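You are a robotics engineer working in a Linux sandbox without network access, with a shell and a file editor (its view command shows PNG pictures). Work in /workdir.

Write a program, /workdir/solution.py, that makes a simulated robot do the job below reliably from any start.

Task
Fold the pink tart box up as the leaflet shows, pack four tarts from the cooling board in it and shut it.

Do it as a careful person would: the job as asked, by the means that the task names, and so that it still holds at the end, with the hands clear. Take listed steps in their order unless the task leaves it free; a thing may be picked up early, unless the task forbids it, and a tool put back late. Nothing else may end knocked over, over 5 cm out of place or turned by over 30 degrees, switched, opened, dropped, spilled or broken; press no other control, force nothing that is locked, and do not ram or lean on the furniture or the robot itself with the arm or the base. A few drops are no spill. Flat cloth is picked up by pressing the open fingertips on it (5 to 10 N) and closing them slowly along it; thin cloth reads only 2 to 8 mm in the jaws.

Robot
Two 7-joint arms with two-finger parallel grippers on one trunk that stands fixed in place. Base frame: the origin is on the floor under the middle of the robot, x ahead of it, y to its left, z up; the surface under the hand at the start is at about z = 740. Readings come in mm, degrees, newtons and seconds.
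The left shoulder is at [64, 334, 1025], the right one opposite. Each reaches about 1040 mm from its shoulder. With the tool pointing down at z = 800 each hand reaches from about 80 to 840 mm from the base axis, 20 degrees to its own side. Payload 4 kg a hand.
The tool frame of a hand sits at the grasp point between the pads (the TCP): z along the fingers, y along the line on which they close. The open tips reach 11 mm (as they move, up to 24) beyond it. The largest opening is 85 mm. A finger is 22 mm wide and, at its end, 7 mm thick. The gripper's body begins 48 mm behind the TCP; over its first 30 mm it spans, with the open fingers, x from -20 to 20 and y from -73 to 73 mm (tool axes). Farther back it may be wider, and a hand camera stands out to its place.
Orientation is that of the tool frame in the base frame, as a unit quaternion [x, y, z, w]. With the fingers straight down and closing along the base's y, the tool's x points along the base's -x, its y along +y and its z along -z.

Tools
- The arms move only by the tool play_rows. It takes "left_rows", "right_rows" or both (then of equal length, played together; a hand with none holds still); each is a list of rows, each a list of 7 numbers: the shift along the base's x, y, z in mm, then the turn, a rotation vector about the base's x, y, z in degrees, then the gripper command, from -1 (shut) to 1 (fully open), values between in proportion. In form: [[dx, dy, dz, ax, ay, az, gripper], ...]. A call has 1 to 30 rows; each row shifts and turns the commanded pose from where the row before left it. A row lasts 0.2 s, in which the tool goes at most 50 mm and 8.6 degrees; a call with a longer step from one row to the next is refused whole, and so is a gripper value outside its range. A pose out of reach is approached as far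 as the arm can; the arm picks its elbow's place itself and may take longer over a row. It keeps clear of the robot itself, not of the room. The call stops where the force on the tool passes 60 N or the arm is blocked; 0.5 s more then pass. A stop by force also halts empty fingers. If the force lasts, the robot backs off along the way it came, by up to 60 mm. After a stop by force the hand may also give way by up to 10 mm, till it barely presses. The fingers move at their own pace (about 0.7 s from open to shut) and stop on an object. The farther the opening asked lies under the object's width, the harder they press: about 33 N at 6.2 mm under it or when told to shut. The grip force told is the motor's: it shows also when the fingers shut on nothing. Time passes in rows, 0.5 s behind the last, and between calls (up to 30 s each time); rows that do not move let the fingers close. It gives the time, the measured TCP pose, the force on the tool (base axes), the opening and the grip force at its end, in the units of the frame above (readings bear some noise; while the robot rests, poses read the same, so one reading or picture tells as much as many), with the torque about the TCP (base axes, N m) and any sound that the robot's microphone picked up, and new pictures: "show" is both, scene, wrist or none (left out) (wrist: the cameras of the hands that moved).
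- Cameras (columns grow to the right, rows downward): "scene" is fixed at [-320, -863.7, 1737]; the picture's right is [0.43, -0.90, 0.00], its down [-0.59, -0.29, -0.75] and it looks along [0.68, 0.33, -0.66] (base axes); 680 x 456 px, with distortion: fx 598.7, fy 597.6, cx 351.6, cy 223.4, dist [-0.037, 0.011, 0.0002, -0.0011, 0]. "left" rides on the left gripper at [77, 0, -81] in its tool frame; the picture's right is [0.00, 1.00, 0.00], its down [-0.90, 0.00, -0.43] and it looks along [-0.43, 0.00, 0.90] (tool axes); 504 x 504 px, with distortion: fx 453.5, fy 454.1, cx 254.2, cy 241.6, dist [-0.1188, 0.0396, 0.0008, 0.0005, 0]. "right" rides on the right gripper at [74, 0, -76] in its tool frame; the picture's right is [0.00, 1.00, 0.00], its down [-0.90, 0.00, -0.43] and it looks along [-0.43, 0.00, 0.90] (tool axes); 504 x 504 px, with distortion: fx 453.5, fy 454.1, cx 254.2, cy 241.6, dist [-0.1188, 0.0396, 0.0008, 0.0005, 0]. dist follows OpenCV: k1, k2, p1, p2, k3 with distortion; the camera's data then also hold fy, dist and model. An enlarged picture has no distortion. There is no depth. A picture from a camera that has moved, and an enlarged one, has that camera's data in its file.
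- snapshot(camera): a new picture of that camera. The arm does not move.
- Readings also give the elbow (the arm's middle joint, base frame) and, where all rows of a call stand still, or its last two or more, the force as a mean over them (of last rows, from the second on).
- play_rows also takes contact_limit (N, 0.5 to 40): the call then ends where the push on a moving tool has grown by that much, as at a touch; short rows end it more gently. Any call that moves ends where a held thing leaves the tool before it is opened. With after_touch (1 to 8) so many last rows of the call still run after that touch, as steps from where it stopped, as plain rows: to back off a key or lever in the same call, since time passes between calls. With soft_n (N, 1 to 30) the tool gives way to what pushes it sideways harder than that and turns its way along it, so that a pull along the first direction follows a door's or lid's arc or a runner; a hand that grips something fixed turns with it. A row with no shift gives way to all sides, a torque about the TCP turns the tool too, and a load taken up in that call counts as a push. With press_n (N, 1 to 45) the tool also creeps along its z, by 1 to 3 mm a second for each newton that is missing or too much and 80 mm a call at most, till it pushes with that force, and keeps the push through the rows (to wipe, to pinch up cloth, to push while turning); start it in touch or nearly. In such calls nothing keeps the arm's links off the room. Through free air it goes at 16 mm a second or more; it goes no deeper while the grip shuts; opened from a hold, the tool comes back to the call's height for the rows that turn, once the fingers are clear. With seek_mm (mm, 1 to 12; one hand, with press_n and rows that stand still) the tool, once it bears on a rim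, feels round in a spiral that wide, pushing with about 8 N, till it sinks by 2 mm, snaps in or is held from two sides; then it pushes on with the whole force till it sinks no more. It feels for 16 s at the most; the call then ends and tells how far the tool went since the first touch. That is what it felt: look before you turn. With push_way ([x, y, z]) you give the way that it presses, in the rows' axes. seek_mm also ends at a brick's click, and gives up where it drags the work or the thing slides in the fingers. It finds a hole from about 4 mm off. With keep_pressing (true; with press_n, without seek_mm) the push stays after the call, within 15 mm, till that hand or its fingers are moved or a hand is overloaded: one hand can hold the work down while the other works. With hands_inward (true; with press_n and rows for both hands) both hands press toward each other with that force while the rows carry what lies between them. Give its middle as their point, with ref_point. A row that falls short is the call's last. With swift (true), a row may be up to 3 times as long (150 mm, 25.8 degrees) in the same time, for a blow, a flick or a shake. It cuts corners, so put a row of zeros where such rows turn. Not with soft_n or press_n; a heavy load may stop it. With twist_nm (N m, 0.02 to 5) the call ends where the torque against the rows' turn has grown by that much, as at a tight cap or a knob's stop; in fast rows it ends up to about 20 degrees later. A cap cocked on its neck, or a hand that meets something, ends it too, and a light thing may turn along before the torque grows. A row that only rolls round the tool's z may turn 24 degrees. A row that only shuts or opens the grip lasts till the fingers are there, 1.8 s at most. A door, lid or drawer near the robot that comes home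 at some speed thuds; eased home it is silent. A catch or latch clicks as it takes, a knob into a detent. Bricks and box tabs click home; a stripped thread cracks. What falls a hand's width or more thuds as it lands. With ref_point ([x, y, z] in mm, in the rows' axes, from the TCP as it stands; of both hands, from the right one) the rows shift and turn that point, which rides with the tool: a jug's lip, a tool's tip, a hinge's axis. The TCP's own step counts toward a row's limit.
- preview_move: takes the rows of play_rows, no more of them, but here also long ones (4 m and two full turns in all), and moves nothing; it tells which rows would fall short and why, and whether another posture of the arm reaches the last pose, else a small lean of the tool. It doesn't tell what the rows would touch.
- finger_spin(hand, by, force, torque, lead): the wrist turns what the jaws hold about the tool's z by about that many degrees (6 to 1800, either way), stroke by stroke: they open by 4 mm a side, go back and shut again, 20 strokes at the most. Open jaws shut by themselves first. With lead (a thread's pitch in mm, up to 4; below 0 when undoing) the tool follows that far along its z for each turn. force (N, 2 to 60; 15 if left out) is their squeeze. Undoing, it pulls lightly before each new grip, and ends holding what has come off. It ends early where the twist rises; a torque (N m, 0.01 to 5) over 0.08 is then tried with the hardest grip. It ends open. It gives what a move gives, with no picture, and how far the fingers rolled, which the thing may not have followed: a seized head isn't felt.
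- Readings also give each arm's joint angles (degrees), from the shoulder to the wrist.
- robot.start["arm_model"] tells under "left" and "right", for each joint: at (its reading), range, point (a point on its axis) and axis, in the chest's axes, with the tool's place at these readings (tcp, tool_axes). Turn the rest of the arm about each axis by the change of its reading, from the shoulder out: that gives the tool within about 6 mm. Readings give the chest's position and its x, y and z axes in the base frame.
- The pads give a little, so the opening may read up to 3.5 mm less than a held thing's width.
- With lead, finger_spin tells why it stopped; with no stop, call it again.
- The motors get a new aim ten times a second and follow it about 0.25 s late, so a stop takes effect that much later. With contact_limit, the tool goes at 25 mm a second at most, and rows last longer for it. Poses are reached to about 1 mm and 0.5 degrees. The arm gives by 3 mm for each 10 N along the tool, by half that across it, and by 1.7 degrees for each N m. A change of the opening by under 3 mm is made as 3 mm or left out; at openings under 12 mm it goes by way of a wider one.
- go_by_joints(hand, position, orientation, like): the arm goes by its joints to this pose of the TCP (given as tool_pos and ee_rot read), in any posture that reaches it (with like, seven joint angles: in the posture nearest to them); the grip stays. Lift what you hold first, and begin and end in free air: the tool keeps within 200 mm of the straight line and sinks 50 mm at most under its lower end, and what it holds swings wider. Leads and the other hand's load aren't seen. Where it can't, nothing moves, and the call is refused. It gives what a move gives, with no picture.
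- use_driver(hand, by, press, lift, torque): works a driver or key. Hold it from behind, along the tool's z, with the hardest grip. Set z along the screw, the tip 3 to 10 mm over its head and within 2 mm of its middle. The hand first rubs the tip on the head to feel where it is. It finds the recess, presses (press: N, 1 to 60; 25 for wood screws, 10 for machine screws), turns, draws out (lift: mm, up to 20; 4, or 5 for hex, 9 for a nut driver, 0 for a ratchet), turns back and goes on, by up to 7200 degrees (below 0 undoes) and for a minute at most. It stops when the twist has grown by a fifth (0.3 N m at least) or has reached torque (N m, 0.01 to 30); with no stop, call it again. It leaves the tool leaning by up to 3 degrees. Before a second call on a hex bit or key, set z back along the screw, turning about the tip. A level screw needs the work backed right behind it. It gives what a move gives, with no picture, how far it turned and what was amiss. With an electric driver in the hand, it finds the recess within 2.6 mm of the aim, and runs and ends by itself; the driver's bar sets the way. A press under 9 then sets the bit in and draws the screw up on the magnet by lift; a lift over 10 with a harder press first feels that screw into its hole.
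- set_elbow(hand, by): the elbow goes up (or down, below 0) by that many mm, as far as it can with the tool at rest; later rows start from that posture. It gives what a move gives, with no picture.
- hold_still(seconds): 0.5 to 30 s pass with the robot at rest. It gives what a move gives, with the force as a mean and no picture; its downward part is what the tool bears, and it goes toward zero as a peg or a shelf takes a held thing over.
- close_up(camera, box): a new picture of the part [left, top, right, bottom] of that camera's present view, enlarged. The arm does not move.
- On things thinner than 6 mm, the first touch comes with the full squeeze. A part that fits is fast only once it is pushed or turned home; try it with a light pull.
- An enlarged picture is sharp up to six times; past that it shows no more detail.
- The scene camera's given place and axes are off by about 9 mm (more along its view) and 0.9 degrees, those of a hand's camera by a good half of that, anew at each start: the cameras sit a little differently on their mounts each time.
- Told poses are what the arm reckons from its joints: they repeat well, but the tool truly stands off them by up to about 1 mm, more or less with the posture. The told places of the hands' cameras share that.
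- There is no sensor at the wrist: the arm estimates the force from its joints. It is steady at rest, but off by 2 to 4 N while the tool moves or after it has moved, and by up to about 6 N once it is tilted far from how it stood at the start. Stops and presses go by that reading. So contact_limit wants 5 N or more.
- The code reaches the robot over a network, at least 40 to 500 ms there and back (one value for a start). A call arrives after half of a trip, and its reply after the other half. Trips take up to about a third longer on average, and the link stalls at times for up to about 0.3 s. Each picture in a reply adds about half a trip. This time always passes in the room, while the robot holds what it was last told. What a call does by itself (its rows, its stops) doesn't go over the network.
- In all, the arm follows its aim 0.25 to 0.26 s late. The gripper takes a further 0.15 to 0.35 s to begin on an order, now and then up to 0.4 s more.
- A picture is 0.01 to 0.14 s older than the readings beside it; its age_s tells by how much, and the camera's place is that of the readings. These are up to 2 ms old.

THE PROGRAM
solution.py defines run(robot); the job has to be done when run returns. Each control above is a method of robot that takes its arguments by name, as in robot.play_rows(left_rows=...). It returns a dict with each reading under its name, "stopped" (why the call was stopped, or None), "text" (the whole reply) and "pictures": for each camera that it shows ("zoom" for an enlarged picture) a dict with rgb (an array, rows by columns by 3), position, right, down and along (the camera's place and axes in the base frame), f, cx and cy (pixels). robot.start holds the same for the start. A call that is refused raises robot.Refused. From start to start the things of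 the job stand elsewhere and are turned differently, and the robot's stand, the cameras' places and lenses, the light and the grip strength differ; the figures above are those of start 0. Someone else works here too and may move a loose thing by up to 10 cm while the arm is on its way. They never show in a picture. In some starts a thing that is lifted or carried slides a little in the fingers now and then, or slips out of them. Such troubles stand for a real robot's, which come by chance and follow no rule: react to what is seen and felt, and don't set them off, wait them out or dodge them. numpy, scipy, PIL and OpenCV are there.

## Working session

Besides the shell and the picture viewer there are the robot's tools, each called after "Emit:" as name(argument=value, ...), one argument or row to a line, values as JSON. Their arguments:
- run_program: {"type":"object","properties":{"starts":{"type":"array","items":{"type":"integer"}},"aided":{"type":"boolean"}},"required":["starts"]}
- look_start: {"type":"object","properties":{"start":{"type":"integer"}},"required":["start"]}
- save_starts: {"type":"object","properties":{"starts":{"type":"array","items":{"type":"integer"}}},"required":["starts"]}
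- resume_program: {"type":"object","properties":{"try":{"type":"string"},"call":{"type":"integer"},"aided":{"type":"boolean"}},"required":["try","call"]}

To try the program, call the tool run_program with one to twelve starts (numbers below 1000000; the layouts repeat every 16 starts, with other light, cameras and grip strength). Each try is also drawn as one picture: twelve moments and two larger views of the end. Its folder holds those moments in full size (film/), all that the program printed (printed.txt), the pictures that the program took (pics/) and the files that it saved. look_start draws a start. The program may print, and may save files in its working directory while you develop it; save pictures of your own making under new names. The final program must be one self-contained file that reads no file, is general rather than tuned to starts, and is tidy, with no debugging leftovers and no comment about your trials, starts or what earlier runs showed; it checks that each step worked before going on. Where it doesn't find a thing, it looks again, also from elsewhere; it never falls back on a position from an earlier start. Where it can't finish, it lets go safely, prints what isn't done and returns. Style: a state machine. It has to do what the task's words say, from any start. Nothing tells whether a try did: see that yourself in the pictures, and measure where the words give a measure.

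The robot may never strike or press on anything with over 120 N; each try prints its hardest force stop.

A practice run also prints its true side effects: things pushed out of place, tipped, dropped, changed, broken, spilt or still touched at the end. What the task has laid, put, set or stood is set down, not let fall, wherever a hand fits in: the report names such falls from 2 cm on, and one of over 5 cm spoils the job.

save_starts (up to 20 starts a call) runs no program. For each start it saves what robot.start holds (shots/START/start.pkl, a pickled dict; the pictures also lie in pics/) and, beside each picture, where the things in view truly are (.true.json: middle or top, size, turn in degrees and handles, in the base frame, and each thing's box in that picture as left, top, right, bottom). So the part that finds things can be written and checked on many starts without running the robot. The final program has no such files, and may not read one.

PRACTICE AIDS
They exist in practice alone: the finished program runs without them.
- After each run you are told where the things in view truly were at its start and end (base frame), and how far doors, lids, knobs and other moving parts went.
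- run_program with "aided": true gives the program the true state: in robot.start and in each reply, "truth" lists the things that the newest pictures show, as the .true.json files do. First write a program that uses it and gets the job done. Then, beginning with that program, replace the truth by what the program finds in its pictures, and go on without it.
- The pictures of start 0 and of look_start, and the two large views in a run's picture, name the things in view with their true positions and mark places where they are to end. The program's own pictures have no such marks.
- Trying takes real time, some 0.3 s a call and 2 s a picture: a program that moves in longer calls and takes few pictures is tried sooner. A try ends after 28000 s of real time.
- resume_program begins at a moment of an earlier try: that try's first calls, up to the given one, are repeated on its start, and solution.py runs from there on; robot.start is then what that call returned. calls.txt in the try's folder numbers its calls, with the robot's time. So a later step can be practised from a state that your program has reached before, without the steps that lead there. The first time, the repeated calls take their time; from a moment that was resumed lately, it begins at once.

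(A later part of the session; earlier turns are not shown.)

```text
truly, at the end (base frame, mm): pink tart box middle [559.0, -350.0, 741.0], turned 135.0 degrees; pink tart box inside top [557.0, -351.0, 743.0], turned 135.0 degrees; pink tart box right side middle [505.0, -296.0, 763.0], turned to 90.3 degrees (shut 90.0, open 0.0); pink tart box right lid wing middle [505.0, -303.0, 768.0], turned to 93.1 degrees (shut 90.0, open 0.0); pink tart box wall top middle [614.0, -295.0, 785.0], turned to 82.9 degrees (shut 90.0, open 0.0); pink tart box lid flap middle [608.0, -300.0, 768.0], turned to 86.6 degrees (shut 90.0, open 0.0); pink tart box inner wall middle [612.0, -297.0, 764.0], turned to 96.1 degrees (shut 90.0, open 0.0); pink tart box front wall middle [617.0, -292.0, 763.0], turned to 89.4 degrees (shut 90.0, open 0.0); pink tart box lid middle [554.0, -355.0, 785.0], turned to 92.8 degrees (shut 90.0, open 0.0); pink tart box back wall middle [500.0, -408.0, 763.0], turned to 87.0 degrees (shut 90.0, open 0.0); pink tart box left back ear middle [540.0, -442.0, 763.0], turned to 89.4 degrees (shut 90.0, open 0.0); crate end middle [322.0, -767.0, 810.0], turned -135.0 degrees; pink tart box left side middle [612.0, -404.0, 763.0], turned to 90.4 degrees (shut 90.0, open 0.0); crate end middle [296.0, -793.0, 810.0], turned -135.0 degrees; juice strainer middle [711.0, 117.0, 753.0], turned -45.0 degrees; cross divider middle [269.0, -820.0, 781.0], turned -135.0 degrees
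truly, parts that move: pink tart box left back ear turns from 90 (shut) to 0 (open) degrees: 0 at the start, -63.7 to 158.7 on the way, 89.4 at the end; pink tart box left lid wing turns from 90 (shut) to 0 (open) degrees: 0 at the start, 0 to 162.6 on the way, 96.2 at the end; pink tart box back wall turns from 90 (shut) to 0 (open) degrees: -0 at the start, -0.1 to 90.6 on the way, 87 at the end; pink tart box lid turns from 90 (shut) to 0 (open) degrees: 0 at the start, -2.4 to 92.8 on the way, 92.8 at the end; pink tart box left side turns from 90 (shut) to 0 (open) degrees: 0 at the start, -0.1 to 156.1 on the way, 90.4 at the end; pink tart box lid flap turns from 90 (shut) to 0 (open) degrees: 0 at the start, 0 to 108 on the way, 86.6 at the end; pink tart box right back ear turns from 90 (shut) to 0 (open) degrees: 0 at the start, -65.8 to 155.5 on the way, 89.4 at the end; pink tart box right lid wing turns from 90 (shut) to 0 (open) degrees: 0 at the start, -0.3 to 161.1 on the way, 93.1 at the end

start 250: the program ran to its end; ended at 1001 s after 592 calls; force stops 0; side effects: none; picture: runs/102_start250/film.png
truly, at the start (base frame, mm): pink tart box middle [564.0, -453.0, 741.0], turned 141.0 degrees; tart middle [765.0, -262.0, 759.0], turned 71.0 degrees; pink tart box inside top [563.0, -454.0, 743.0], turned 141.0 degrees; tart middle [719.0, -193.0, 759.0], turned 108.0 degrees; tart middle [674.0, -124.0, 759.0], turned 145.0 degrees; tart middle [811.0, -331.0, 759.0], turned 34.0 degrees; pink tart box back wall middle [499.0, -533.0, 741.0], turned to -0.0 degrees (shut 90.0, open 0.0); pink tart box left back ear middle [576.0, -594.0, 741.0], turned to 0.0 degrees (shut 90.0, open 0.0); pink tart box left side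 middle [641.0, -514.0, 741.0], turned to 0.0 degrees (shut 90.0, open 0.0); pink tart box lid middle [438.0, -610.0, 741.0], turned to 0.0 degrees (shut 90.0, open 0.0); pink tart box left lid wing middle [505.0, -667.0, 741.0], turned to 0.0 degrees (shut 90.0, open 0.0); pink tart box right back ear middle [424.0, -471.0, 741.0], turned to 0.0 degrees (shut 90.0, open 0.0); pink tart box right side middle [488.0, -391.0, 741.0], turned to 0.0 degrees (shut 90.0, open 0.0); pink tart box right lid wing middle [367.0, -556.0, 741.0], turned to 0.0 degrees (shut 90.0, open 0.0); pink tart box front wall middle [629.0, -372.0, 741.0], turned to -0.0 degrees (shut 90.0, open 0.0); pink tart box lid flap middle [379.0, -682.0, 741.0], turned to 0.0 degrees (shut 90.0, open 0.0)
truly, at the end (base frame, mm): pink tart box middle [533.0, -307.0, 741.0], turned 134.0 degrees; pink tart box inside top [531.0, -309.0, 743.0], turned 134.0 degrees; pink tart box right side middle [479.0, -252.0, 763.0], turned to 89.7 degrees (shut 90.0, open 0.0); pink tart box right lid wing middle [480.0, -259.0, 768.0], turned to 93.8 degrees (shut 90.0, open 0.0); pink tart box wall top middle [589.0, -253.0, 785.0], turned to 82.3 degrees (shut 90.0, open 0.0); pink tart box right back ear middle [440.0, -324.0, 763.0], turned to 89.3 degrees (shut 90.0, open 0.0); pink tart box lid flap middle [583.0, -259.0, 767.0], turned to 86.3 degrees (shut 90.0, open 0.0); pink tart box inner wall middle [586.0, -255.0, 764.0], turned to 96.6 degrees (shut 90.0, open 0.0); pink tart box lid middle [527.0, -312.0, 784.0], turned to 93.2 degrees (shut 90.0, open 0.0); pink tart box front wall middle [591.0, -250.0, 763.0], turned to 89.4 degrees (shut 90.0, open 0.0); pink tart box back wall middle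 [473.0, -365.0, 763.0], turned to 87.1 degrees (shut 90.0, open 0.0); pink tart box left back ear middle [512.0, -399.0, 763.0], turned to 89.3 degrees (shut 90.0, open 0.0); pink tart box left lid wing middle [578.0, -361.0, 768.0], turned to 95.3 degrees (shut 90.0, open 0.0); pink tart box left side middle [586.0, -362.0, 763.0], turned to 89.8 degrees (shut 90.0, open 0.0); crate end middle [287.0, -731.0, 810.0], turned -135.0 degrees; crate end middle [260.0, -758.0, 810.0], turned -135.0 degrees
truly, parts that move: pink tart box back wall turns from 90 (shut) to 0 (open) degrees: -0 at the start, -0 to 90.6 on the way, 87.1 at the end; pink tart box left back ear turns from 90 (shut) to 0 (open) degrees: 0 at the start, -66.7 to 157.3 on the way, 89.3 at the end; pink tart box left side turns from 90 (shut) to 0 (open) degrees: 0 at the start, -0.1 to 157 on the way, 89.8 at the end; pink tart box lid turns from 90 (shut) to 0 (open) degrees: 0 at the start, -2.5 to 93.2 on the way, 93.2 at the end; pink tart box left lid wing turns from 90 (shut) to 0 (open) degrees: 0 at the start, 0 to 163.6 on the way, 95.3 at the end; pink tart box right back ear turns from 90 (shut) to 0 (open) degrees: 0 at the start, -62 to 155.9 on the way, 89.3 at the end; pink tart box right side turns from 90 (shut) to 0 (open) degrees: 0 at the start, 0 to 155.3 on the way, 89.7 at the end; pink tart box right lid wing turns from 90 (shut) to 0 (open) degrees: 0 at the start, 0 to 159.4 on the way, 93.8 at the end
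place_tart: the tart is not in the fingers

start 251: the program ran to its end; ended at 962 s after 532 calls; force stops 0; side effects: none; picture: runs/102_start251/film.png
truly, at the start (base frame, mm): pink tart box middle [570.0, -336.0, 741.0], turned 132.0 degrees; tart middle [784.0, -108.0, 759.0], turned -164.0 degrees; pink tart box inside top [569.0, -338.0, 743.0], turned 132.0 degrees; tart middle [806.0, -188.0, 759.0], turned -127.0 degrees; tart middle [828.0, -268.0, 759.0], turned -90.0 degrees; tart middle [851.0, -348.0, 759.0], turned -53.0 degrees; pink tart box left lid wing middle [477.0, -538.0, 741.0], turned to 0.0 degrees (shut 90.0, open 0.0); pink tart box lid middle [420.0, -470.0, 741.0], turned to 0.0 degrees (shut 90.0, open 0.0); pink tart box left back ear middle [559.0, -478.0, 741.0], turned to 0.0 degrees (shut 90.0, open 0.0); pink tart box back wall middle [493.0, -405.0, 741.0], turned to -0.0 degrees (shut 90.0, open 0.0); pink tart box lid flap middle [350.0, -533.0, 741.0], turned to 0.0 degrees (shut 90.0, open 0.0); pink tart box right lid wing middle [359.0, -406.0, 741.0], turned to 0.0 degrees (shut 90.0, open 0.0); pink tart box right back ear middle [429.0, -332.0, 741.0], turned to 0.0 degrees (shut 90.0, open 0.0); pink tart box left side middle [636.0, -410.0, 741.0], turned to 0.0 degrees (shut 90.0, open 0.0); tart box leaflet middle [709.0, -680.0, 873.0], turned -137.0 degrees; juice strainer middle [675.0, 152.0, 753.0], turned -45.0 degrees
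truly, at the end (base frame, mm): pink tart box middle [538.0, -299.0, 741.0], turned 135.0 degrees; pink tart box inside top [537.0, -300.0, 743.0], turned 135.0 degrees; pink tart box right side middle [485.0, -245.0, 763.0], turned to 90.3 degrees (shut 90.0, open 0.0); pink tart box right lid wing middle [485.0, -252.0, 767.0], turned to 94.4 degrees (shut 90.0, open 0.0); pink tart box wall top middle [594.0, -244.0, 785.0], turned to 81.4 degrees (shut 90.0, open 0.0); pink tart box lid flap middle [588.0, -249.0, 765.0], turned to 85.7 degrees (shut 90.0, open 0.0); pink tart box inner wall middle [591.0, -246.0, 764.0], turned to 97.5 degrees (shut 90.0, open 0.0); pink tart box right back ear middle [446.0, -318.0, 763.0], turned to 89.4 degrees (shut 90.0, open 0.0); pink tart box front wall middle [596.0, -241.0, 763.0], turned to 89.4 degrees (shut 90.0, open 0.0); pink tart box lid middle [533.0, -304.0, 783.0], turned to 93.8 degrees (shut 90.0, open 0.0); pink tart box back wall middle [480.0, -357.0, 763.0], turned to 87.1 degrees (shut 90.0, open 0.0); pink tart box left back ear middle [520.0, -391.0, 763.0], turned to 89.3 degrees (shut 90.0, open 0.0); pink tart box left lid wing middle [585.0, -352.0, 767.0], turned to 95.9 degrees (shut 90.0, open 0.0); pink tart box left side middle [593.0, -353.0, 763.0], turned to 89.8 degrees (shut 90.0, open 0.0); crate end middle [287.0, -731.0, 810.0], turned -135.0 degrees; juice strainer middle [675.0, 152.0, 753.0], turned -45.0 degrees
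truly, parts that move: pink tart box left lid wing turns from 90 (shut) to 0 (open) degrees: 0 at the start, 0 to 162.5 on the way, 95.9 at the end; pink tart box lid turns from 90 (shut) to 0 (open) degrees: 0 at the start, -2.4 to 93.8 on the way, 93.8 at the end; pink tart box left back ear turns from 90 (shut) to 0 (open) degrees: 0 at the start, -64.8 to 159.4 on the way, 89.3 at the end; pink tart box back wall turns from 90 (shut) to 0 (open) degrees: -0 at the start, -0 to 90.6 on the way, 87.1 at the end; pink tart box lid flap turns from 90 (shut) to 0 (open) degrees: 0 at the start, 0 to 108.1 on the way, 85.7 at the end; pink tart box right lid wing turns from 90 (shut) to 0 (open) degrees: 0 at the start, 0 to 160.1 on the way, 94.4 at the end; pink tart box right back ear turns from 90 (shut) to 0 (open) degrees: 0 at the start, -59.8 to 154.9 on the way, 89.4 at the end; pink tart box left side turns from 90 (shut) to 0 (open) degrees: 0 at the start, -0.1 to 156.4 on the way, 89.8 at the end

start 252: the program ran to its end; ended at 952 s after 532 calls; force stops 0; side effects: none; picture: runs/102_start252/film.png
truly, at the start (base frame, mm): pink tart box middle [617.0, -430.0, 741.0], turned 94.0 degrees; tart middle [976.0, -312.0, 759.0], turned 48.0 degrees; pink tart box inside top [615.0, -430.0, 743.0], turned 94.0 degrees; tart middle [791.0, -145.0, 759.0], turned 159.0 degrees; tart middle [852.0, -201.0, 759.0], turned 122.0 degrees; tart middle [914.0, -257.0, 759.0], turned 85.0 degrees; pink tart box lid middle [416.0, -444.0, 741.0], turned to 0.0 degrees (shut 90.0, open 0.0); pink tart box left lid wing middle [420.0, -533.0, 741.0], turned to 0.0 degrees (shut 90.0, open 0.0); pink tart box back wall middle [514.0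, -437.0, 741.0], turned to -0.0 degrees (shut 90.0, open 0.0); pink tart box right lid wing middle [407.0, -356.0, 741.0], turned to 0.0 degrees (shut 90.0, open 0.0); pink tart box lid flap middle [323.0, -451.0, 741.0], turned to 0.0 degrees (shut 90.0, open 0.0); pink tart box left back ear middle [522.0, -535.0, 741.0], turned to 0.0 degrees (shut 90.0, open 0.0); pink tart box right back ear middle [508.0, -340.0, 741.0], turned to 0.0 degrees (shut 90.0, open 0.0); crate end middle [393.0, -696.0, 810.0], turned -135.0 degrees; crate end middle [366.0, -723.0, 810.0], turned -135.0 degrees; pink tart box left side middle [624.0, -528.0, 741.0], turned to 0.0 degrees (shut 90.0, open 0.0)
truly, at the end (base frame, mm): pink tart box middle [585.0, -322.0, 741.0], turned 135.0 degrees; pink tart box inside top [584.0, -323.0, 743.0], turned 135.0 degrees; pink tart box right side middle [531.0, -268.0, 763.0], turned to 90.2 degrees (shut 90.0, open 0.0); pink tart box right lid wing middle [532.0, -275.0, 767.0], turned to 93.5 degrees (shut 90.0, open 0.0); pink tart box wall top middle [641.0, -266.0, 785.0], turned to 83.0 degrees (shut 90.0, open 0.0); pink tart box right back ear middle [493.0, -340.0, 763.0], turned to 89.4 degrees (shut 90.0, open 0.0); pink tart box lid flap middle [635.0, -272.0, 766.0], turned to 86.0 degrees (shut 90.0, open 0.0); pink tart box inner wall middle [638.0, -269.0, 764.0], turned to 96.0 degrees (shut 90.0, open 0.0); pink tart box front wall middle [643.0, -264.0, 763.0], turned to 89.4 degrees (shut 90.0, open 0.0); pink tart box lid middle [580.0, -327.0, 784.0], turned to 93.5 degrees (shut 90.0, open 0.0); pink tart box back wall middle [527.0, -380.0, 763.0], turned to 87.1 degrees (shut 90.0, open 0.0); pink tart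 box left back ear middle [567.0, -414.0, 763.0], turned to 89.3 degrees (shut 90.0, open 0.0); crate end middle [393.0, -696.0, 810.0], turned -135.0 degrees; crate end middle [366.0, -723.0, 810.0], turned -135.0 degrees; pink tart box left lid wing middle [632.0, -374.0, 767.0], turned to 96.3 degrees (shut 90.0, open 0.0); pink tart box left side middle [640.0, -376.0, 763.0], turned to 90.1 degrees (shut 90.0, open 0.0)
truly, parts that move: pink tart box lid turns from 90 (shut) to 0 (open) degrees: 0 at the start, -2.4 to 93.5 on the way, 93.5 at the end; pink tart box left lid wing turns from 90 (shut) to 0 (open) degrees: 0 at the start, 0 to 163.2 on the way, 96.3 at the end; pink tart box back wall turns from 90 (shut) to 0 (open) degrees: -0 at the start, -0 to 90.6 on the way, 87.1 at the end; pink tart box right lid wing turns from 90 (shut) to 0 (open) degrees: 0 at the start, -0.4 to 160.3 on the way, 93.5 at the end; pink tart box lid flap turns from 90 (shut) to 0 (open) degrees: 0 at the start, 0 to 108.6 on the way, 86 at the end; pink tart box left back ear turns from 90 (shut) to 0 (open) degrees: 0 at the start, -62.9 to 156.9 on the way, 89.3 at the end; pink tart box right back ear turns from 90 (shut) to 0 (open) degrees: 0 at the start, -63.5 to 154.9 on the way, 89.4 at the end; pink tart box left side turns from 90 (shut) to 0 (open) degrees: 0 at the start, -0.1 to 155.9 on the way, 90.1 at the end

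start 253: the program ran to its end; ended at 877 s after 539 calls; force stops 0; side effects: none; picture: runs/102_start253/film.png
truly, at the start (base frame, mm): pink tart box middle [580.0, -447.0, 741.0], turned 123.0 degrees; tart middle [775.0, -155.0, 759.0], turned 100.0 degrees; pink tart box inside top [578.0, -447.0, 743.0], turned 123.0 degrees; tart middle [848.0, -304.0, 759.0], turned 26.0 degrees; tart middle [812.0, -230.0, 759.0], turned 63.0 degrees; tart middle [739.0, -81.0, 759.0], turned 137.0 degrees; pink tart box back wall middle [493.0, -503.0, 741.0], turned to -0.0 degrees (shut 90.0, open 0.0); pink tart box right back ear middle [440.0, -421.0, 741.0], turned to 0.0 degrees (shut 90.0, open 0.0); pink tart box lid middle [411.0, -556.0, 741.0], turned to 0.0 degrees (shut 90.0, open 0.0); pink tart box right lid wing middle [361.0, -484.0, 741.0], turned to 0.0 degrees (shut 90.0, open 0.0); pink tart box left back ear middle [547.0, -585.0, 741.0], turned to 0.0 degrees (shut 90.0, open 0.0); pink tart box left lid wing middle [457.0, -632.0, 741.0], turned to 0.0 degrees (shut 90.0, open 0.0); pink tart box right side middle [526.0, -364.0, 741.0], turned to 0.0 degrees (shut 90.0, open 0.0); juice strainer middle [675.0, 152.0, 753.0], turned -45.0 degrees; pink tart box lid flap middle [333.0, -608.0, 741.0], turned to 0.0 degrees (shut 90.0, open 0.0); juice cup middle [612.0, 216.0, 758.0], turned -45.0 degrees
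truly, at the end (base frame, mm): pink tart box middle [523.0, -316.0, 741.0], turned 134.0 degrees; pink tart box inside top [522.0, -317.0, 743.0], turned 134.0 degrees; pink tart box right side middle [470.0, -261.0, 763.0], turned to 90.2 degrees (shut 90.0, open 0.0); pink tart box right lid wing middle [471.0, -267.0, 768.0], turned to 92.9 degrees (shut 90.0, open 0.0); pink tart box wall top middle [580.0, -261.0, 785.0], turned to 82.7 degrees (shut 90.0, open 0.0); pink tart box right back ear middle [431.0, -333.0, 763.0], turned to 89.3 degrees (shut 90.0, open 0.0); pink tart box lid flap middle [574.0, -267.0, 768.0], turned to 86.6 degrees (shut 90.0, open 0.0); pink tart box inner wall middle [577.0, -264.0, 764.0], turned to 96.3 degrees (shut 90.0, open 0.0); pink tart box lid middle [518.0, -320.0, 785.0], turned to 92.8 degrees (shut 90.0, open 0.0); pink tart box front wall middle [582.0, -259.0, 763.0], turned to 89.4 degrees (shut 90.0, open 0.0); pink tart box back wall middle [464.0, -373.0, 763.0], turned to 87.0 degrees (shut 90.0, open 0.0); pink tart box left back ear middle [503.0, -408.0, 763.0], turned to 89.3 degrees (shut 90.0, open 0.0); pink tart box left lid wing middle [569.0, -369.0, 768.0], turned to 95.3 degrees (shut 90.0, open 0.0); crate end middle [287.0, -731.0, 810.0], turned -135.0 degrees; pink tart box left side middle [577.0, -371.0, 763.0], turned to 89.8 degrees (shut 90.0, open 0.0); crate end middle [260.0, -758.0, 810.0], turned -135.0 degrees
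truly, parts that move: pink tart box back wall turns from 90 (shut) to 0 (open) degrees: -0 at the start, -0 to 90.6 on the way, 87 at the end; pink tart box right back ear turns from 90 (shut) to 0 (open) degrees: 0 at the start, -60.3 to 156.1 on the way, 89.3 at the end; pink tart box lid turns from 90 (shut) to 0 (open) degrees: 0 at the start, -2.5 to 92.8 on the way, 92.8 at the end; pink tart box right lid wing turns from 90 (shut) to 0 (open) degrees: 0 at the start, -0.1 to 159 on the way, 92.9 at the end; pink tart box left back ear turns from 90 (shut) to 0 (open) degrees: 0 at the start, -65.1 to 157.5 on the way, 89.3 at the end; pink tart box left lid wing turns from 90 (shut) to 0 (open) degrees: 0 at the start, 0 to 162.9 on the way, 95.3 at the end; pink tart box right side turns from 90 (shut) to 0 (open) degrees: 0 at the start, 0 to 155.1 on the way, 90.2 at the end; pink tart box lid flap turns from 90 (shut) to 0 (open) degrees: 0 at the start, 0 to 105.7 on the way, 86.6 at the end

start 254: the program ran to its end; ended at 1058 s after 522 calls; force stops 0; side effects: none; picture: runs/102_start254/film.png
truly, at the start (base frame, mm): pink tart box middle [633.0, -370.0, 741.0], turned 139.0 degrees; tart middle [720.0, -148.0, 759.0], turned 171.0 degrees; pink tart box inside top [632.0, -371.0, 743.0], turned 139.0 degrees; tart middle [936.0, -274.0, 759.0], turned 60.0 degrees; tart middle [792.0, -190.0, 759.0], turned 134.0 degrees; tart middle [864.0, -232.0, 759.0], turned 97.0 degrees; pink tart box right back ear middle [492.0, -383.0, 741.0], turned to 0.0 degrees (shut 90.0, open 0.0); pink tart box back wall middle [565.0, -448.0, 741.0], turned to -0.0 degrees (shut 90.0, open 0.0); pink tart box right lid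 wing middle [432.0, -465.0, 741.0], turned to 0.0 degrees (shut 90.0, open 0.0); pink tart box lid middle [500.0, -522.0, 741.0], turned to 0.0 degrees (shut 90.0, open 0.0); pink tart box right side middle [559.0, -305.0, 741.0], turned to 0.0 degrees (shut 90.0, open 0.0); pink tart box left lid wing middle [565.0, -582.0, 741.0], turned to 0.0 degrees (shut 90.0, open 0.0); pink tart box left back ear middle [639.0, -512.0, 741.0], turned to 0.0 degrees (shut 90.0, open 0.0); pink tart box lid flap middle [439.0, -592.0, 741.0], turned to 0.0 degrees (shut 90.0, open 0.0); pink tart box left side middle [707.0, -435.0, 741.0], turned to 0.0 degrees (shut 90.0, open 0.0); juice cup middle [647.0, 251.0, 758.0], turned -45.0 degrees
truly, at the end (base frame, mm): pink tart box middle [540.0, -302.0, 741.0], turned 135.0 degrees; pink tart box inside top [539.0, -303.0, 743.0], turned 135.0 degrees; pink tart box right side middle [486.0, -247.0, 763.0], turned to 90.2 degrees (shut 90.0, open 0.0); pink tart box right lid wing middle [487.0, -254.0, 768.0], turned to 93.3 degrees (shut 90.0, open 0.0); pink tart box wall top middle [596.0, -247.0, 785.0], turned to 82.4 degrees (shut 90.0, open 0.0); pink tart box right back ear middle [448.0, -320.0, 763.0], turned to 89.4 degrees (shut 90.0, open 0.0); pink tart box lid flap middle [590.0, -253.0, 767.0], turned to 86.5 degrees (shut 90.0, open 0.0); pink tart box inner wall middle [593.0, -250.0, 764.0], turned to 96.6 degrees (shut 90.0, open 0.0); pink tart box front wall middle [598.0, -245.0, 763.0], turned to 89.4 degrees (shut 90.0, open 0.0); pink tart box lid middle [535.0, -307.0, 784.0], turned to 93.0 degrees (shut 90.0, open 0.0); pink tart box back wall middle [481.0, -360.0, 763.0], turned to 87.1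 degrees (shut 90.0, open 0.0); pink tart box left back ear middle [521.0, -394.0, 763.0], turned to 89.3 degrees (shut 90.0, open 0.0); crate end middle [322.0, -696.0, 810.0], turned -135.0 degrees; pink tart box left lid wing middle [586.0, -355.0, 768.0], turned to 96.1 degrees (shut 90.0, open 0.0); pink tart box left side middle [594.0, -356.0, 763.0], turned to 90.0 degrees (shut 90.0, open 0.0); crate end middle [296.0, -723.0, 810.0], turned -135.0 degrees
truly, parts that move: pink tart box right back ear turns from 90 (shut) to 0 (open) degrees: 0 at the start, -61.8 to 156.7 on the way, 89.4 at the end; pink tart box back wall turns from 90 (shut) to 0 (open) degrees: -0 at the start, -0.1 to 90.6 on the way, 87.1 at the end; pink tart box right lid wing turns from 90 (shut) to 0 (open) degrees: 0 at the start, 0 to 158.9 on the way, 93.3 at the end; pink tart box lid turns from 90 (shut) to 0 (open) degrees: 0 at the start, -2.4 to 93 on the way, 93 at the end; pink tart box right side turns from 90 (shut) to 0 (open) degrees: 0 at the start, 0 to 155.2 on the way, 90.2 at the end; pink tart box left lid wing turns from 90 (shut) to 0 (open) degrees: 0 at the start, 0 to 162.3 on the way, 96.1 at the end; pink tart box left back ear turns from 90 (shut) to 0 (open) degrees: 0 at the start, -66.1 to 159.6 on the way, 89.3 at the end; pink tart box lid flap turns from 90 (shut) to 0 (open) degrees: 0 at the start, 0 to 109.3 on the way, 86.5 at the end

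start 255: the program ran to its end; ended at 999 s after 533 calls; force stops 0; side effects: none; picture: runs/102_start255/film.png
truly, at the start (base frame, mm): pink tart box middle [663.0, 34.0, 741.0], turned -178.0 degrees; tart middle [734.0, 330.0, 759.0], turned 117.0 degrees; pink tart box inside top [663.0, 32.0, 743.0], turned -178.0 degrees; tart middle [570.0, 358.0, 759.0], turned -169.0 degrees; tart middle [816.0, 316.0, 759.0], turned 80.0 degrees; tart middle [652.0, 344.0, 759.0], turned 154.0 degrees; spindle cap middle [450.0, 590.0, 748.0], turned 0.0 degrees; juice strainer middle [370.0, 585.0, 753.0], turned 0.0 degrees; pink tart box right back ear middle [569.0, -73.0, 741.0], turned to 0.0 degrees (shut 90.0, open 0.0); pink tart box right lid wing middle [583.0, -174.0, 741.0], turned to 0.0 degrees (shut 90.0, open 0.0); pink tart box right side middle [565.0, 29.0, 741.0], turned to 0.0 degrees (shut 90.0, open 0.0); pink tart box back wall middle [667.0, -70.0, 741.0], turned to -0.0 degrees (shut 90.0, open 0.0); pink tart box lid middle [671.0, -168.0, 741.0], turned to 0.0 degrees (shut 90.0, open 0.0); cooling board middle [692.0, 337.0, 745.0], turned 80.0 degrees; pink tart box right front ear middle [560.0, 135.0, 741.0], turned to -0.0 degrees (shut 90.0, open 0.0); press beam middle [460.0, 750.0, 749.0], turned 90.0 degrees
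truly, at the end (base frame, mm): pink tart box middle [590.0, 35.0, 741.0], turned -180.0 degrees; pink tart box inside top [590.0, 33.0, 743.0], turned -180.0 degrees; pink tart box right side middle [514.0, 35.0, 763.0], turned to 90.2 degrees (shut 90.0, open 0.0); pink tart box right lid wing middle [520.0, 30.0, 768.0], turned to 94.0 degrees (shut 90.0, open 0.0); pink tart box wall top middle [590.0, 113.0, 785.0], turned to 80.7 degrees (shut 90.0, open 0.0); pink tart box lid flap middle [590.0, 105.0, 766.0], turned to 86.3 degrees (shut 90.0, open 0.0); pink tart box inner wall middle [590.0, 109.0, 764.0], turned to 98.2 degrees (shut 90.0, open 0.0); pink tart box front wall middle [590.0, 117.0, 763.0], turned to 89.4 degrees (shut 90.0, open 0.0); pink tart box lid middle [590.0, 28.0, 784.0], turned to 93.2 degrees (shut 90.0, open 0.0); crate end middle [720.0, -314.0, 810.0], turned -90.0 degrees; pink tart box back wall middle [591.0, -48.0, 763.0], turned to 87.1 degrees (shut 90.0, open 0.0); pink tart box left back ear middle [643.0, -44.0, 763.0], turned to 89.5 degrees (shut 90.0, open 0.0); crate end middle [720.0, -352.0, 810.0], turned -90.0 degrees; cross divider middle [720.0, -390.0, 781.0], turned -90.0 degrees; pink tart box left lid wing middle [661.0, 30.0, 768.0], turned to 95.3 degrees (shut 90.0, open 0.0); pink tart box left side middle [667.0, 35.0, 763.0], turned to 89.2 degrees (shut 90.0, open 0.0)
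truly, parts that move: pink tart box right back ear turns from 90 (shut) to 0 (open) degrees: 0 at the start, -66.6 to 156.6 on the way, 89.4 at the end; pink tart box right lid wing turns from 90 (shut) to 0 (open) degrees: 0 at the start, 0 to 158.7 on the way, 94 at the end; pink tart box right side turns from 90 (shut) to 0 (open) degrees: 0 at the start, 0 to 156.7 on the way, 90.2 at the end; pink tart box back wall turns from 90 (shut) to 0 (open) degrees: -0 at the start, -0.1 to 90.6 on the way, 87.1 at the end; pink tart box lid turns from 90 (shut) to 0 (open) degrees: 0 at the start, -2.4 to 93.3 on the way, 93.2 at the end; pink tart box right front ear turns from 90 (shut) to 0 (open) degrees: -0 at the start, -66.6 to 142.3 on the way, 89.6 at the end; pink tart box lid flap turns from 90 (shut) to 0 (open) degrees: 0 at the start, 0 to 115.2 on the way, 86.3 at the end; pink tart box front wall turns from 90 (shut) to 0 (open) degrees: -0 at the start, -0 to 90.9 on the way, 89.4 at the end
```

```bash
cd /workdir && cp solution.py good_102.py && cat ends.py && python ends.py 102; for s in 244 245 246 247 248 249 250 251 252 253 254 255; do echo "$s: $(cat runs/102_start$s/printed.txt | cut -c1-150 | tr '\n' '|')"; done
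```

```text
import sys,glob,cv2,numpy as np
run=sys.argv[1];tiles=[]
for d in sorted(glob.glob(f'runs/{run}_start*')):
    r=sorted(glob.glob(d+'/pics/*_right.png'))[-1];l=sorted(glob.glob(d+'/pics/*_left.png'))[-1]
    t=np.hstack([cv2.resize(cv2.imread(f),(330,330),interpolation=cv2.INTER_AREA) for f in(r,l)])
    cv2.putText(t,d.split('start')[-1],(5,22),0,.7,(0,255,255),2);tiles.append(t)
while len(tiles)%3: tiles.append(tiles[0]*0)
cv2.imwrite(f'ends_{run}.png',np.vstack([np.hstack(tiles[i:i+3]) for i in range(0,len(tiles),3)]))
244: 
245: fold_right_side: the left arm stopped: stopped in row 22 (right hand): the force on the tool passed its limit at 60 N (the readings are from after the|fold_right_wing: the box has left its place at the edge|
246: 
247: 
248: 
249: 
250: place_tart: the tart is not in the fingers|
251: 
252: 
253: 
254: 
255: 
```

View /workdir/ends_102.png

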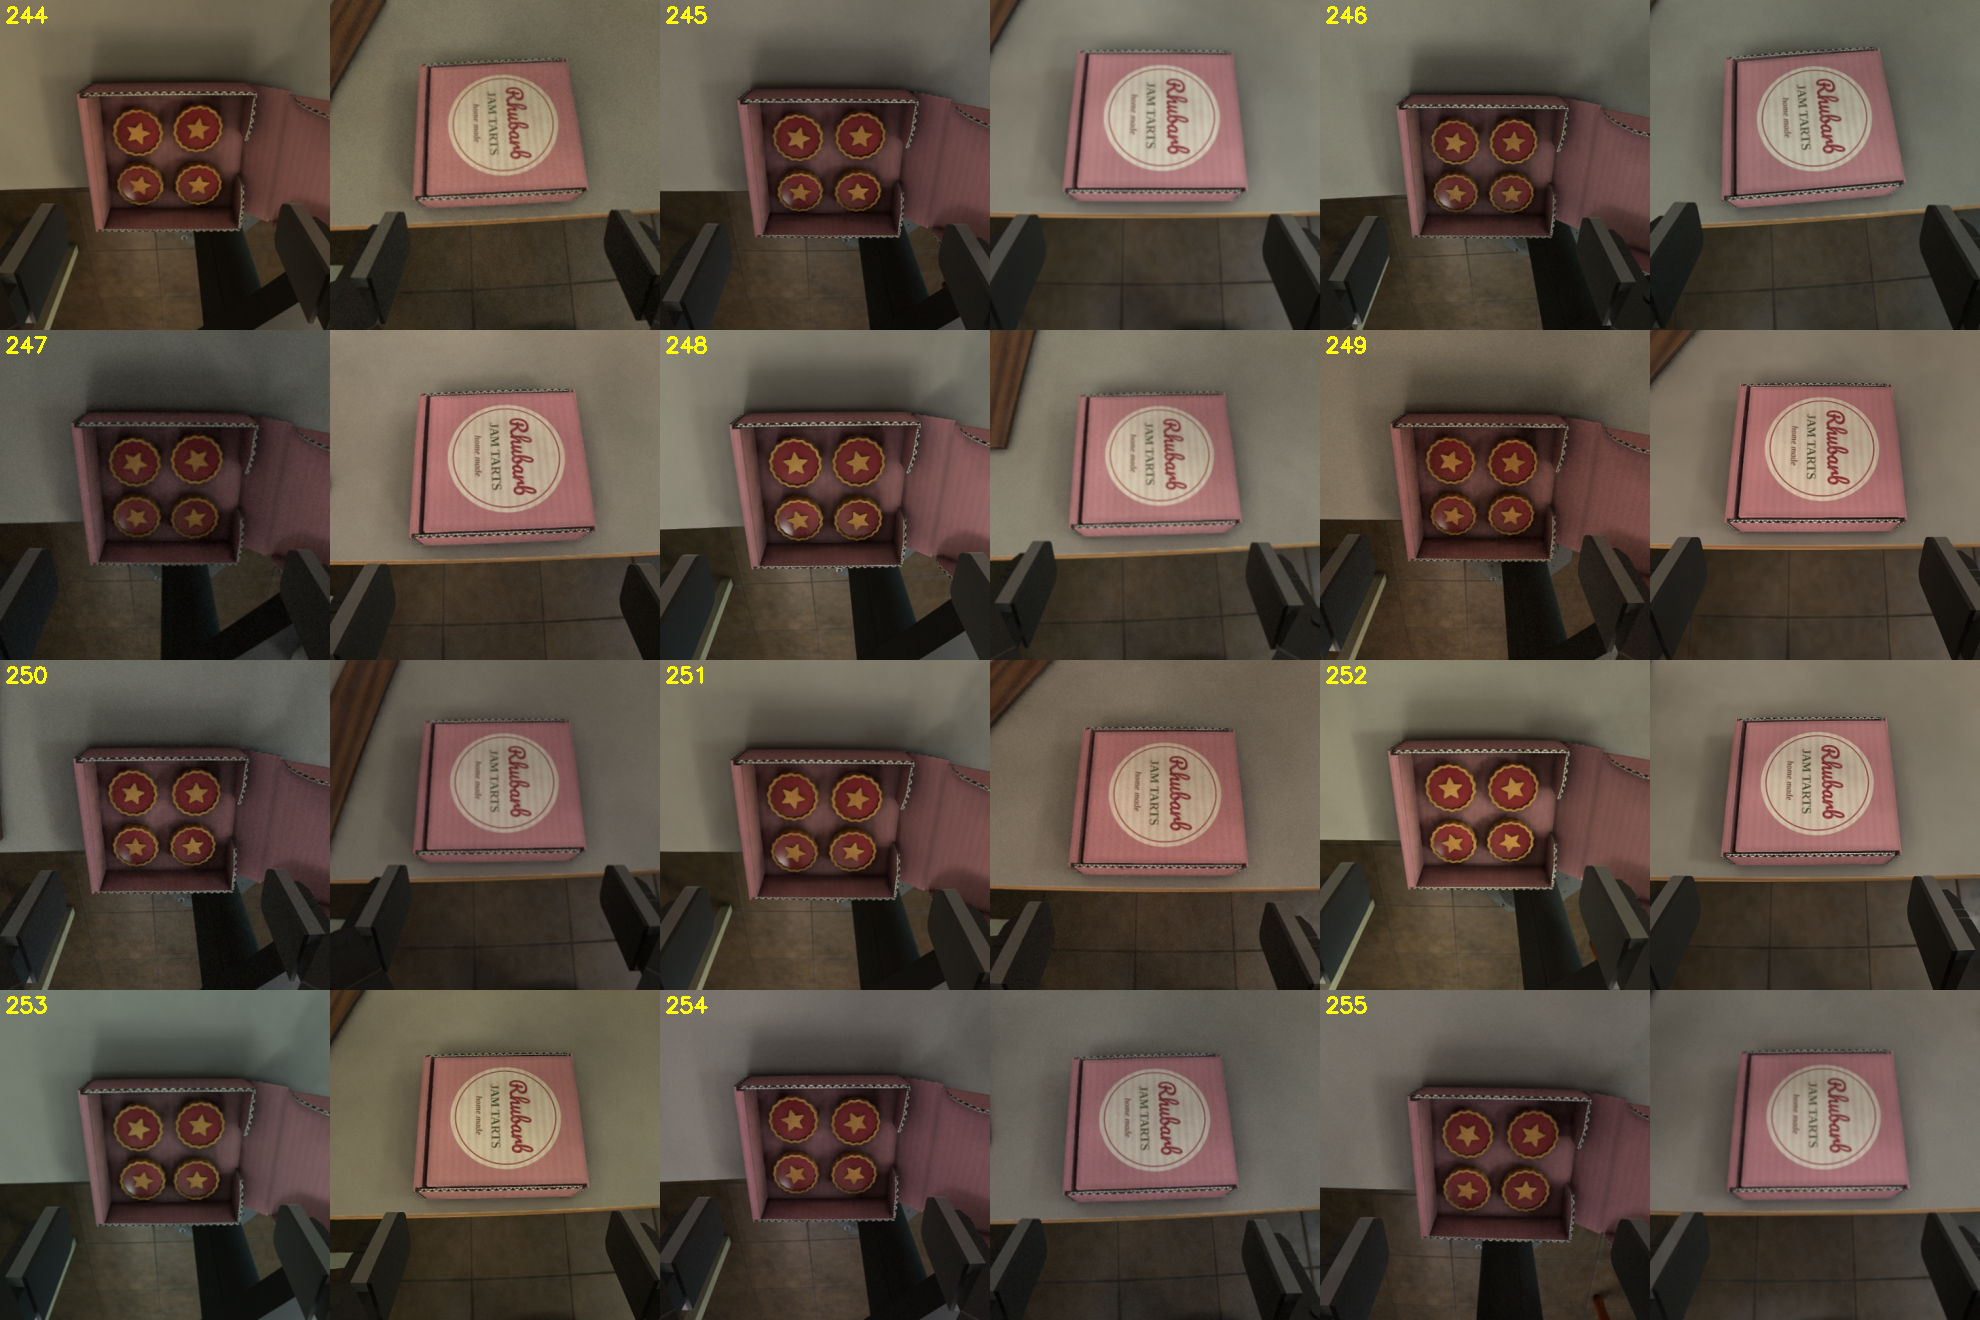

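```bash
cd /workdir && ls runs/102_start245 | head; grep -n -i "stop" runs/102_start245/calls.txt | head; sed -n 1,3p runs/102_start245/calls.txt | cut -c1-250; cat runs/097_start232/printed.txt | cut -c1-200; grep -n -i "stop" runs/097_start232/calls.txt | head -5; sed -n 700,832p solution.py
```

```text
calls.txt
film
film.png
pics
printed.txt
solution.py
1 5.3 s play_rows
2 5.5 s snapshot
3 7.5 s set_elbow
fold_right_side: the left arm stopped: stopped in row 3 (right hand): the force on the tool passed its limit at 60 N (the readings are from after the stop); the commanded pose is now the measured one
fold_left_side: the box has left its place at the edge
        self.holding = None
        goals, (position, axes, opening) = [], (self.position, self.axes, self.opening)
        for pose in way:
            shift = np.zeros(3) if pose.position is None else frame.to_base(pose.position) - position
            spin = np.zeros(3) if pose.axes is None else turn_vector(frame.axes @ pose.axes @ axes.T)
            opening = opening if pose.opening is None else pose.opening
            count = int(max(np.linalg.norm(shift) / step, np.linalg.norm(spin) / swing) - 1e-6) + 1
            goals += [Pose(position + shift * k / count, turn(spin * k / count) @ axes, opening)
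                      for k in range(1, count + 1)]
            position, axes, _ = goals[-1]
        rows, done = self.rows_to(goals[:30]), min(len(goals), 30)
        reply = self.note(self.robot.play_rows(**rows, **options))
        self.position, self.axes, self.opening = goals[done - 1]
        stop = reply['stopped'] or ''
        short = any('out of reach' in key for key in reply)
        if stop or short:
            self.settle()
        if 'left the tool' in stop:
            done = int(re.search(r'row (\d+)', stop).group(1))
            self.opening = goals[done - 1].opening
            self.check_load(self)
        elif 'as much as was asked' in stop:
            return True
        elif stop or short:
            raise Failure(f'the {self.side} arm stopped: {stop or "out of reach"}')
        return bool(goals[done:]) and self.move(BASE, goals[done:], step, swing, **options)

    def touches(self, frame, pose, limit, step=45.0):
        """Go slowly to a pose and return whether something is in the way. A stop that leaves no
        force behind is an error of the force estimate."""
        before = self.force(BASE)
        for _ in range(8):
            if not self.move(frame, [pose], step, contact_limit=limit):
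                return False
            if np.linalg.norm(self.force(BASE) - before) > 0.55 * limit:
                break
            if np.linalg.norm(self.pose(frame).position - pose.position) < 5:
                return self.move(frame, [pose])
        return True

    def roll_of(self, pose):
        """The tool's roll from where its camera faces away from the shoulder."""
        out = backed(pose, WRIST).position - self.shoulder
        across = np.cross(UP, out) @ pose.axes
        return np.degrees(np.arctan2(-across[0], -across[1]))

    def route(self, frame, goal):
        """Base frame poses from here to the goal that roll the way which keeps the last joint in
        its range, and that pass round the shoulder."""
        self.settle()
        start, end = Pose(self.position, self.axes), in_base(frame, goal)
        normal = np.cross(start.axes[:, 2], end.axes[:, 2])
        sine = np.linalg.norm(normal) + 1e-12
        tilt = normal / sine * np.degrees(np.arctan2(sine, start.axes[:, 2] @ end.axes[:, 2]))
        twist = turn_vector((turn(tilt) @ start.axes).T @ end.axes)[2]
        joint = self.roll_sense * self.read('joint angles')[6]
        needed = self.roll_of(end) - joint - wrap(self.roll_of(start) - joint)
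        twist = needed + wrap(twist - needed)
        shift = end.position - start.position
        count = int(max(np.hypot(twist, np.linalg.norm(tilt)) / 7.9, np.linalg.norm(shift) / 44)) + 1
        way = []
        for share in np.arange(1, count + 1) / count:
            pose = Pose(start.position + shift * share,
                        turn(tilt * share) @ start.axes @ turn(UP * twist * share), goal.opening)
            out = backed(pose, WRIST).position - self.shoulder
            lack = max(265 - np.linalg.norm(out), 0) * (share < 1)
            way.append(shifted(pose, *(unit(out * (1, 1, 0)) * lack)))
        return way

    def travel(self, frame, goal):
        """Go through free air."""
        self.lift_elbow()
        for attempt in range(3):
            try:
                self.move(BASE, self.route(frame, goal) + [PAUSE])
                return self.settle()
            except Failure as failure:
                if attempt == 2 or 'out of reach' not in str(failure):
                    raise

    def reaches(self, frame, way):
        """Whether the arm could travel to the first pose and go on through the others."""
        goals = self.route(frame, way[0])[::-2][::-1] + [in_base(frame, pose) for pose in way[1:]]
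        rows = self.rows_to([goal._replace(opening=self.opening) for goal in goals[:30]])
        return 'fall short' not in self.robot.preview_move(**rows)['text']

    def postures(self):
        """The two sets of joint angles that give the present pose with the elbow up."""
        pose = self.pose()
        out = backed(pose, WRIST).position - self.shoulder
        cosine = (out @ out - UPPER_ARM ** 2 - FOREARM ** 2) / (2 * UPPER_ARM * FOREARM)
        elbow = np.degrees(np.arccos(np.clip(cosine, -1, 1)))
        pitch = (bearing((out[2], np.hypot(*out[:2])))
                 - bearing(vec(UPPER_ARM, 0, 0) + FOREARM * heading(elbow)))
        forearm = turn(UP * bearing(out)) @ turn((0, pitch + elbow, 0))
        swivel, bend, roll = Rotation.from_matrix(forearm.T @ pose.axes).as_euler('ZYZ', degrees=True)
        upper = -bearing(out), pitch, 0, elbow
        return (vec(*upper, swivel, bend, wrap(roll + 180)), vec(*upper, wrap(swivel + 180), -bend, roll))

    def straighten(self, turn_over=False):
        """Change to the elbow-up posture with the wrist far from its limits, or turned over."""
        now = vec(*self.read('joint angles'))[[4, 6]] * turn_over
        choose = max if turn_over else min
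        like = choose(self.postures(), key=lambda angles: np.abs(angles[[4, 6]] - now).max())
        self.note(self.robot.go_by_joints(hand=self.side, position=self.read('tool_pos'),
                                          orientation=self.read('ee_rot'), like=like.tolist()))
        self.settle()

    def lift_elbow(self):
        if 30 < abs(self.read('joint angles')[2]) < 120:
            self.note(self.robot.set_elbow(hand=self.side, by=400))
            self.settle()

    def rise(self, frame, height):
        """Lift the tool straight up to this height, if it is lower."""
        self.settle()
        here = self.pose(frame)
        if here.position[2] < height - 1:
            lift = height - here.position[2]
            self.move(frame, [shifted(Pose(here.position), 0, 0, dz) for dz in (min(8, lift), lift)])
            self.settle()

    def outline(self, whole):
        """Corners of boxes that enclose the fingers, or the whole hand, in the base frame."""
        position, axes, opening = self.pose()
        half, tip = opening / 2, tip_length(opening) + 2
        boxes = [((-13, 13), (sign * (half - 2), sign * (half + 15)), (tip - 45, tip))
                 for sign in (-1, 1)]
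        boxes += [((-20, 20), (sign * half, sign * 75), (-50, tip - 38)) for sign in (-1, 1)]
        if whole:
            boxes += [((-22, 22), (-75, 75), (-90, -35)), ((-60, 42), (-42, 42), (-170, -70)),
                      ((40, 92), (-20, 20), (-110, -62)), ((-50, 80), (-50, 50), (-230, -140))]
        return [np.array(list(itertools.product(*box)), float) @ axes.T + position for box in boxes]
```

```bash
cd /workdir && sed -n 45,125p runs/102_start245/calls.txt | tr '\n' ';' | sed 's/ s / /g; s/play_rows/P/g'; echo; ls runs/102_start245/pics | tr '\n' ' ' | cut -c1-900
cat > solution.py <<'E'
import sys;sys.path.insert(0,'/workdir');import devrun
def run(robot): devrun.go(robot, stop_at='fold_left_side', quiet=True)
E
```

```text
45 86.7 P;46 86.8 snapshot;47 92.0 P;48 92.2 snapshot;49 94.5 set_elbow;50 98.2 P;51 98.3 snapshot;52 100.7 P;53 103.8 P;54 103.9 snapshot;55 105.5 P;56 105.7 snapshot;57 109.9 set_elbow;58 111.5 P;59 112.7 preview_move;60 113.7 set_elbow;61 115.9 P;62 116.1 snapshot;63 116.5 preview_move;64 118.4 P;65 122.6 P;66 124.4 P;67 125.7 P;68 125.9 preview_move;69 127.4 P;70 127.5 snapshot;71 129.0 preview_move;72 131.4 P;73 132.6 P;74 134.6 P;75 139.6 P;76 141.0 P;77 142.5 P;78 144.1 P;79 146.2 P;80 147.7 P;81 147.8 preview_move;82 148.8 set_elbow;83 151.0 P;84 151.2 snapshot;85 156.8 preview_move;86 158.8 P;87 162.9 P;88 164.8 P;89 166.0 P;90 166.3 preview_move;91 167.9 P;92 168.0 snapshot;93 178.2 preview_move;94 180.2 P;95 181.4 P;96 183.4 P;97 187.1 P;98 188.4 P;99 189.6 P;100 190.9 P;101 192.1 P;102 195.8 hold_still;103 197.6 P;104 198.7 P;105 198.9 preview_move;106 200.9 P;107 201.1 snapshot;108 206.1 P;109 208.3 P;110 208.5 preview_move;111 210.3 P;112 210.5 snapshot;113 211.0 preview_move;114 212.8 P;115 217.0 P;116 218.8 P;117 220.1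 P;118 220.2 preview_move;119 221.2 set_elbow;120 224.0 P;121 224.2 snapshot;122 226.7 P;123 228.9 P;124 230.1 P;125 232.2 P;
000_left.json 000_left.png 000_right.json 000_right.png 000_scene.json 000_scene.png 003_scene.json 003_scene.png 007_right.json 007_right.png 024_right.json 024_right.png 028_right.json 028_right.png 031_right.json 031_right.png 033_right.json 033_right.png 036_right.json 036_right.png 039_right.json 039_right.png 049_right.json 049_right.png 057_right.json 057_right.png 059_right.json 059_right.png 062_right.json 062_right.png 066_right.json 066_right.png 070_left.json 070_left.png 072_left.json 072_left.png 080_right.json 080_right.png 089_left.json 089_left.png 106_right.json 106_right.png 116_left.json 116_left.png 134_left.json 134_left.png 140_left.json 140_left.png 150_right.json 150_right.png 171_right.json 171_right.png 184_right.json 184_right.png 196_right.json 196_right.png 203_left.json 203_left.png 212_right.json 212_right.png 223_right.json 223_right.png 234_right.json 23
```

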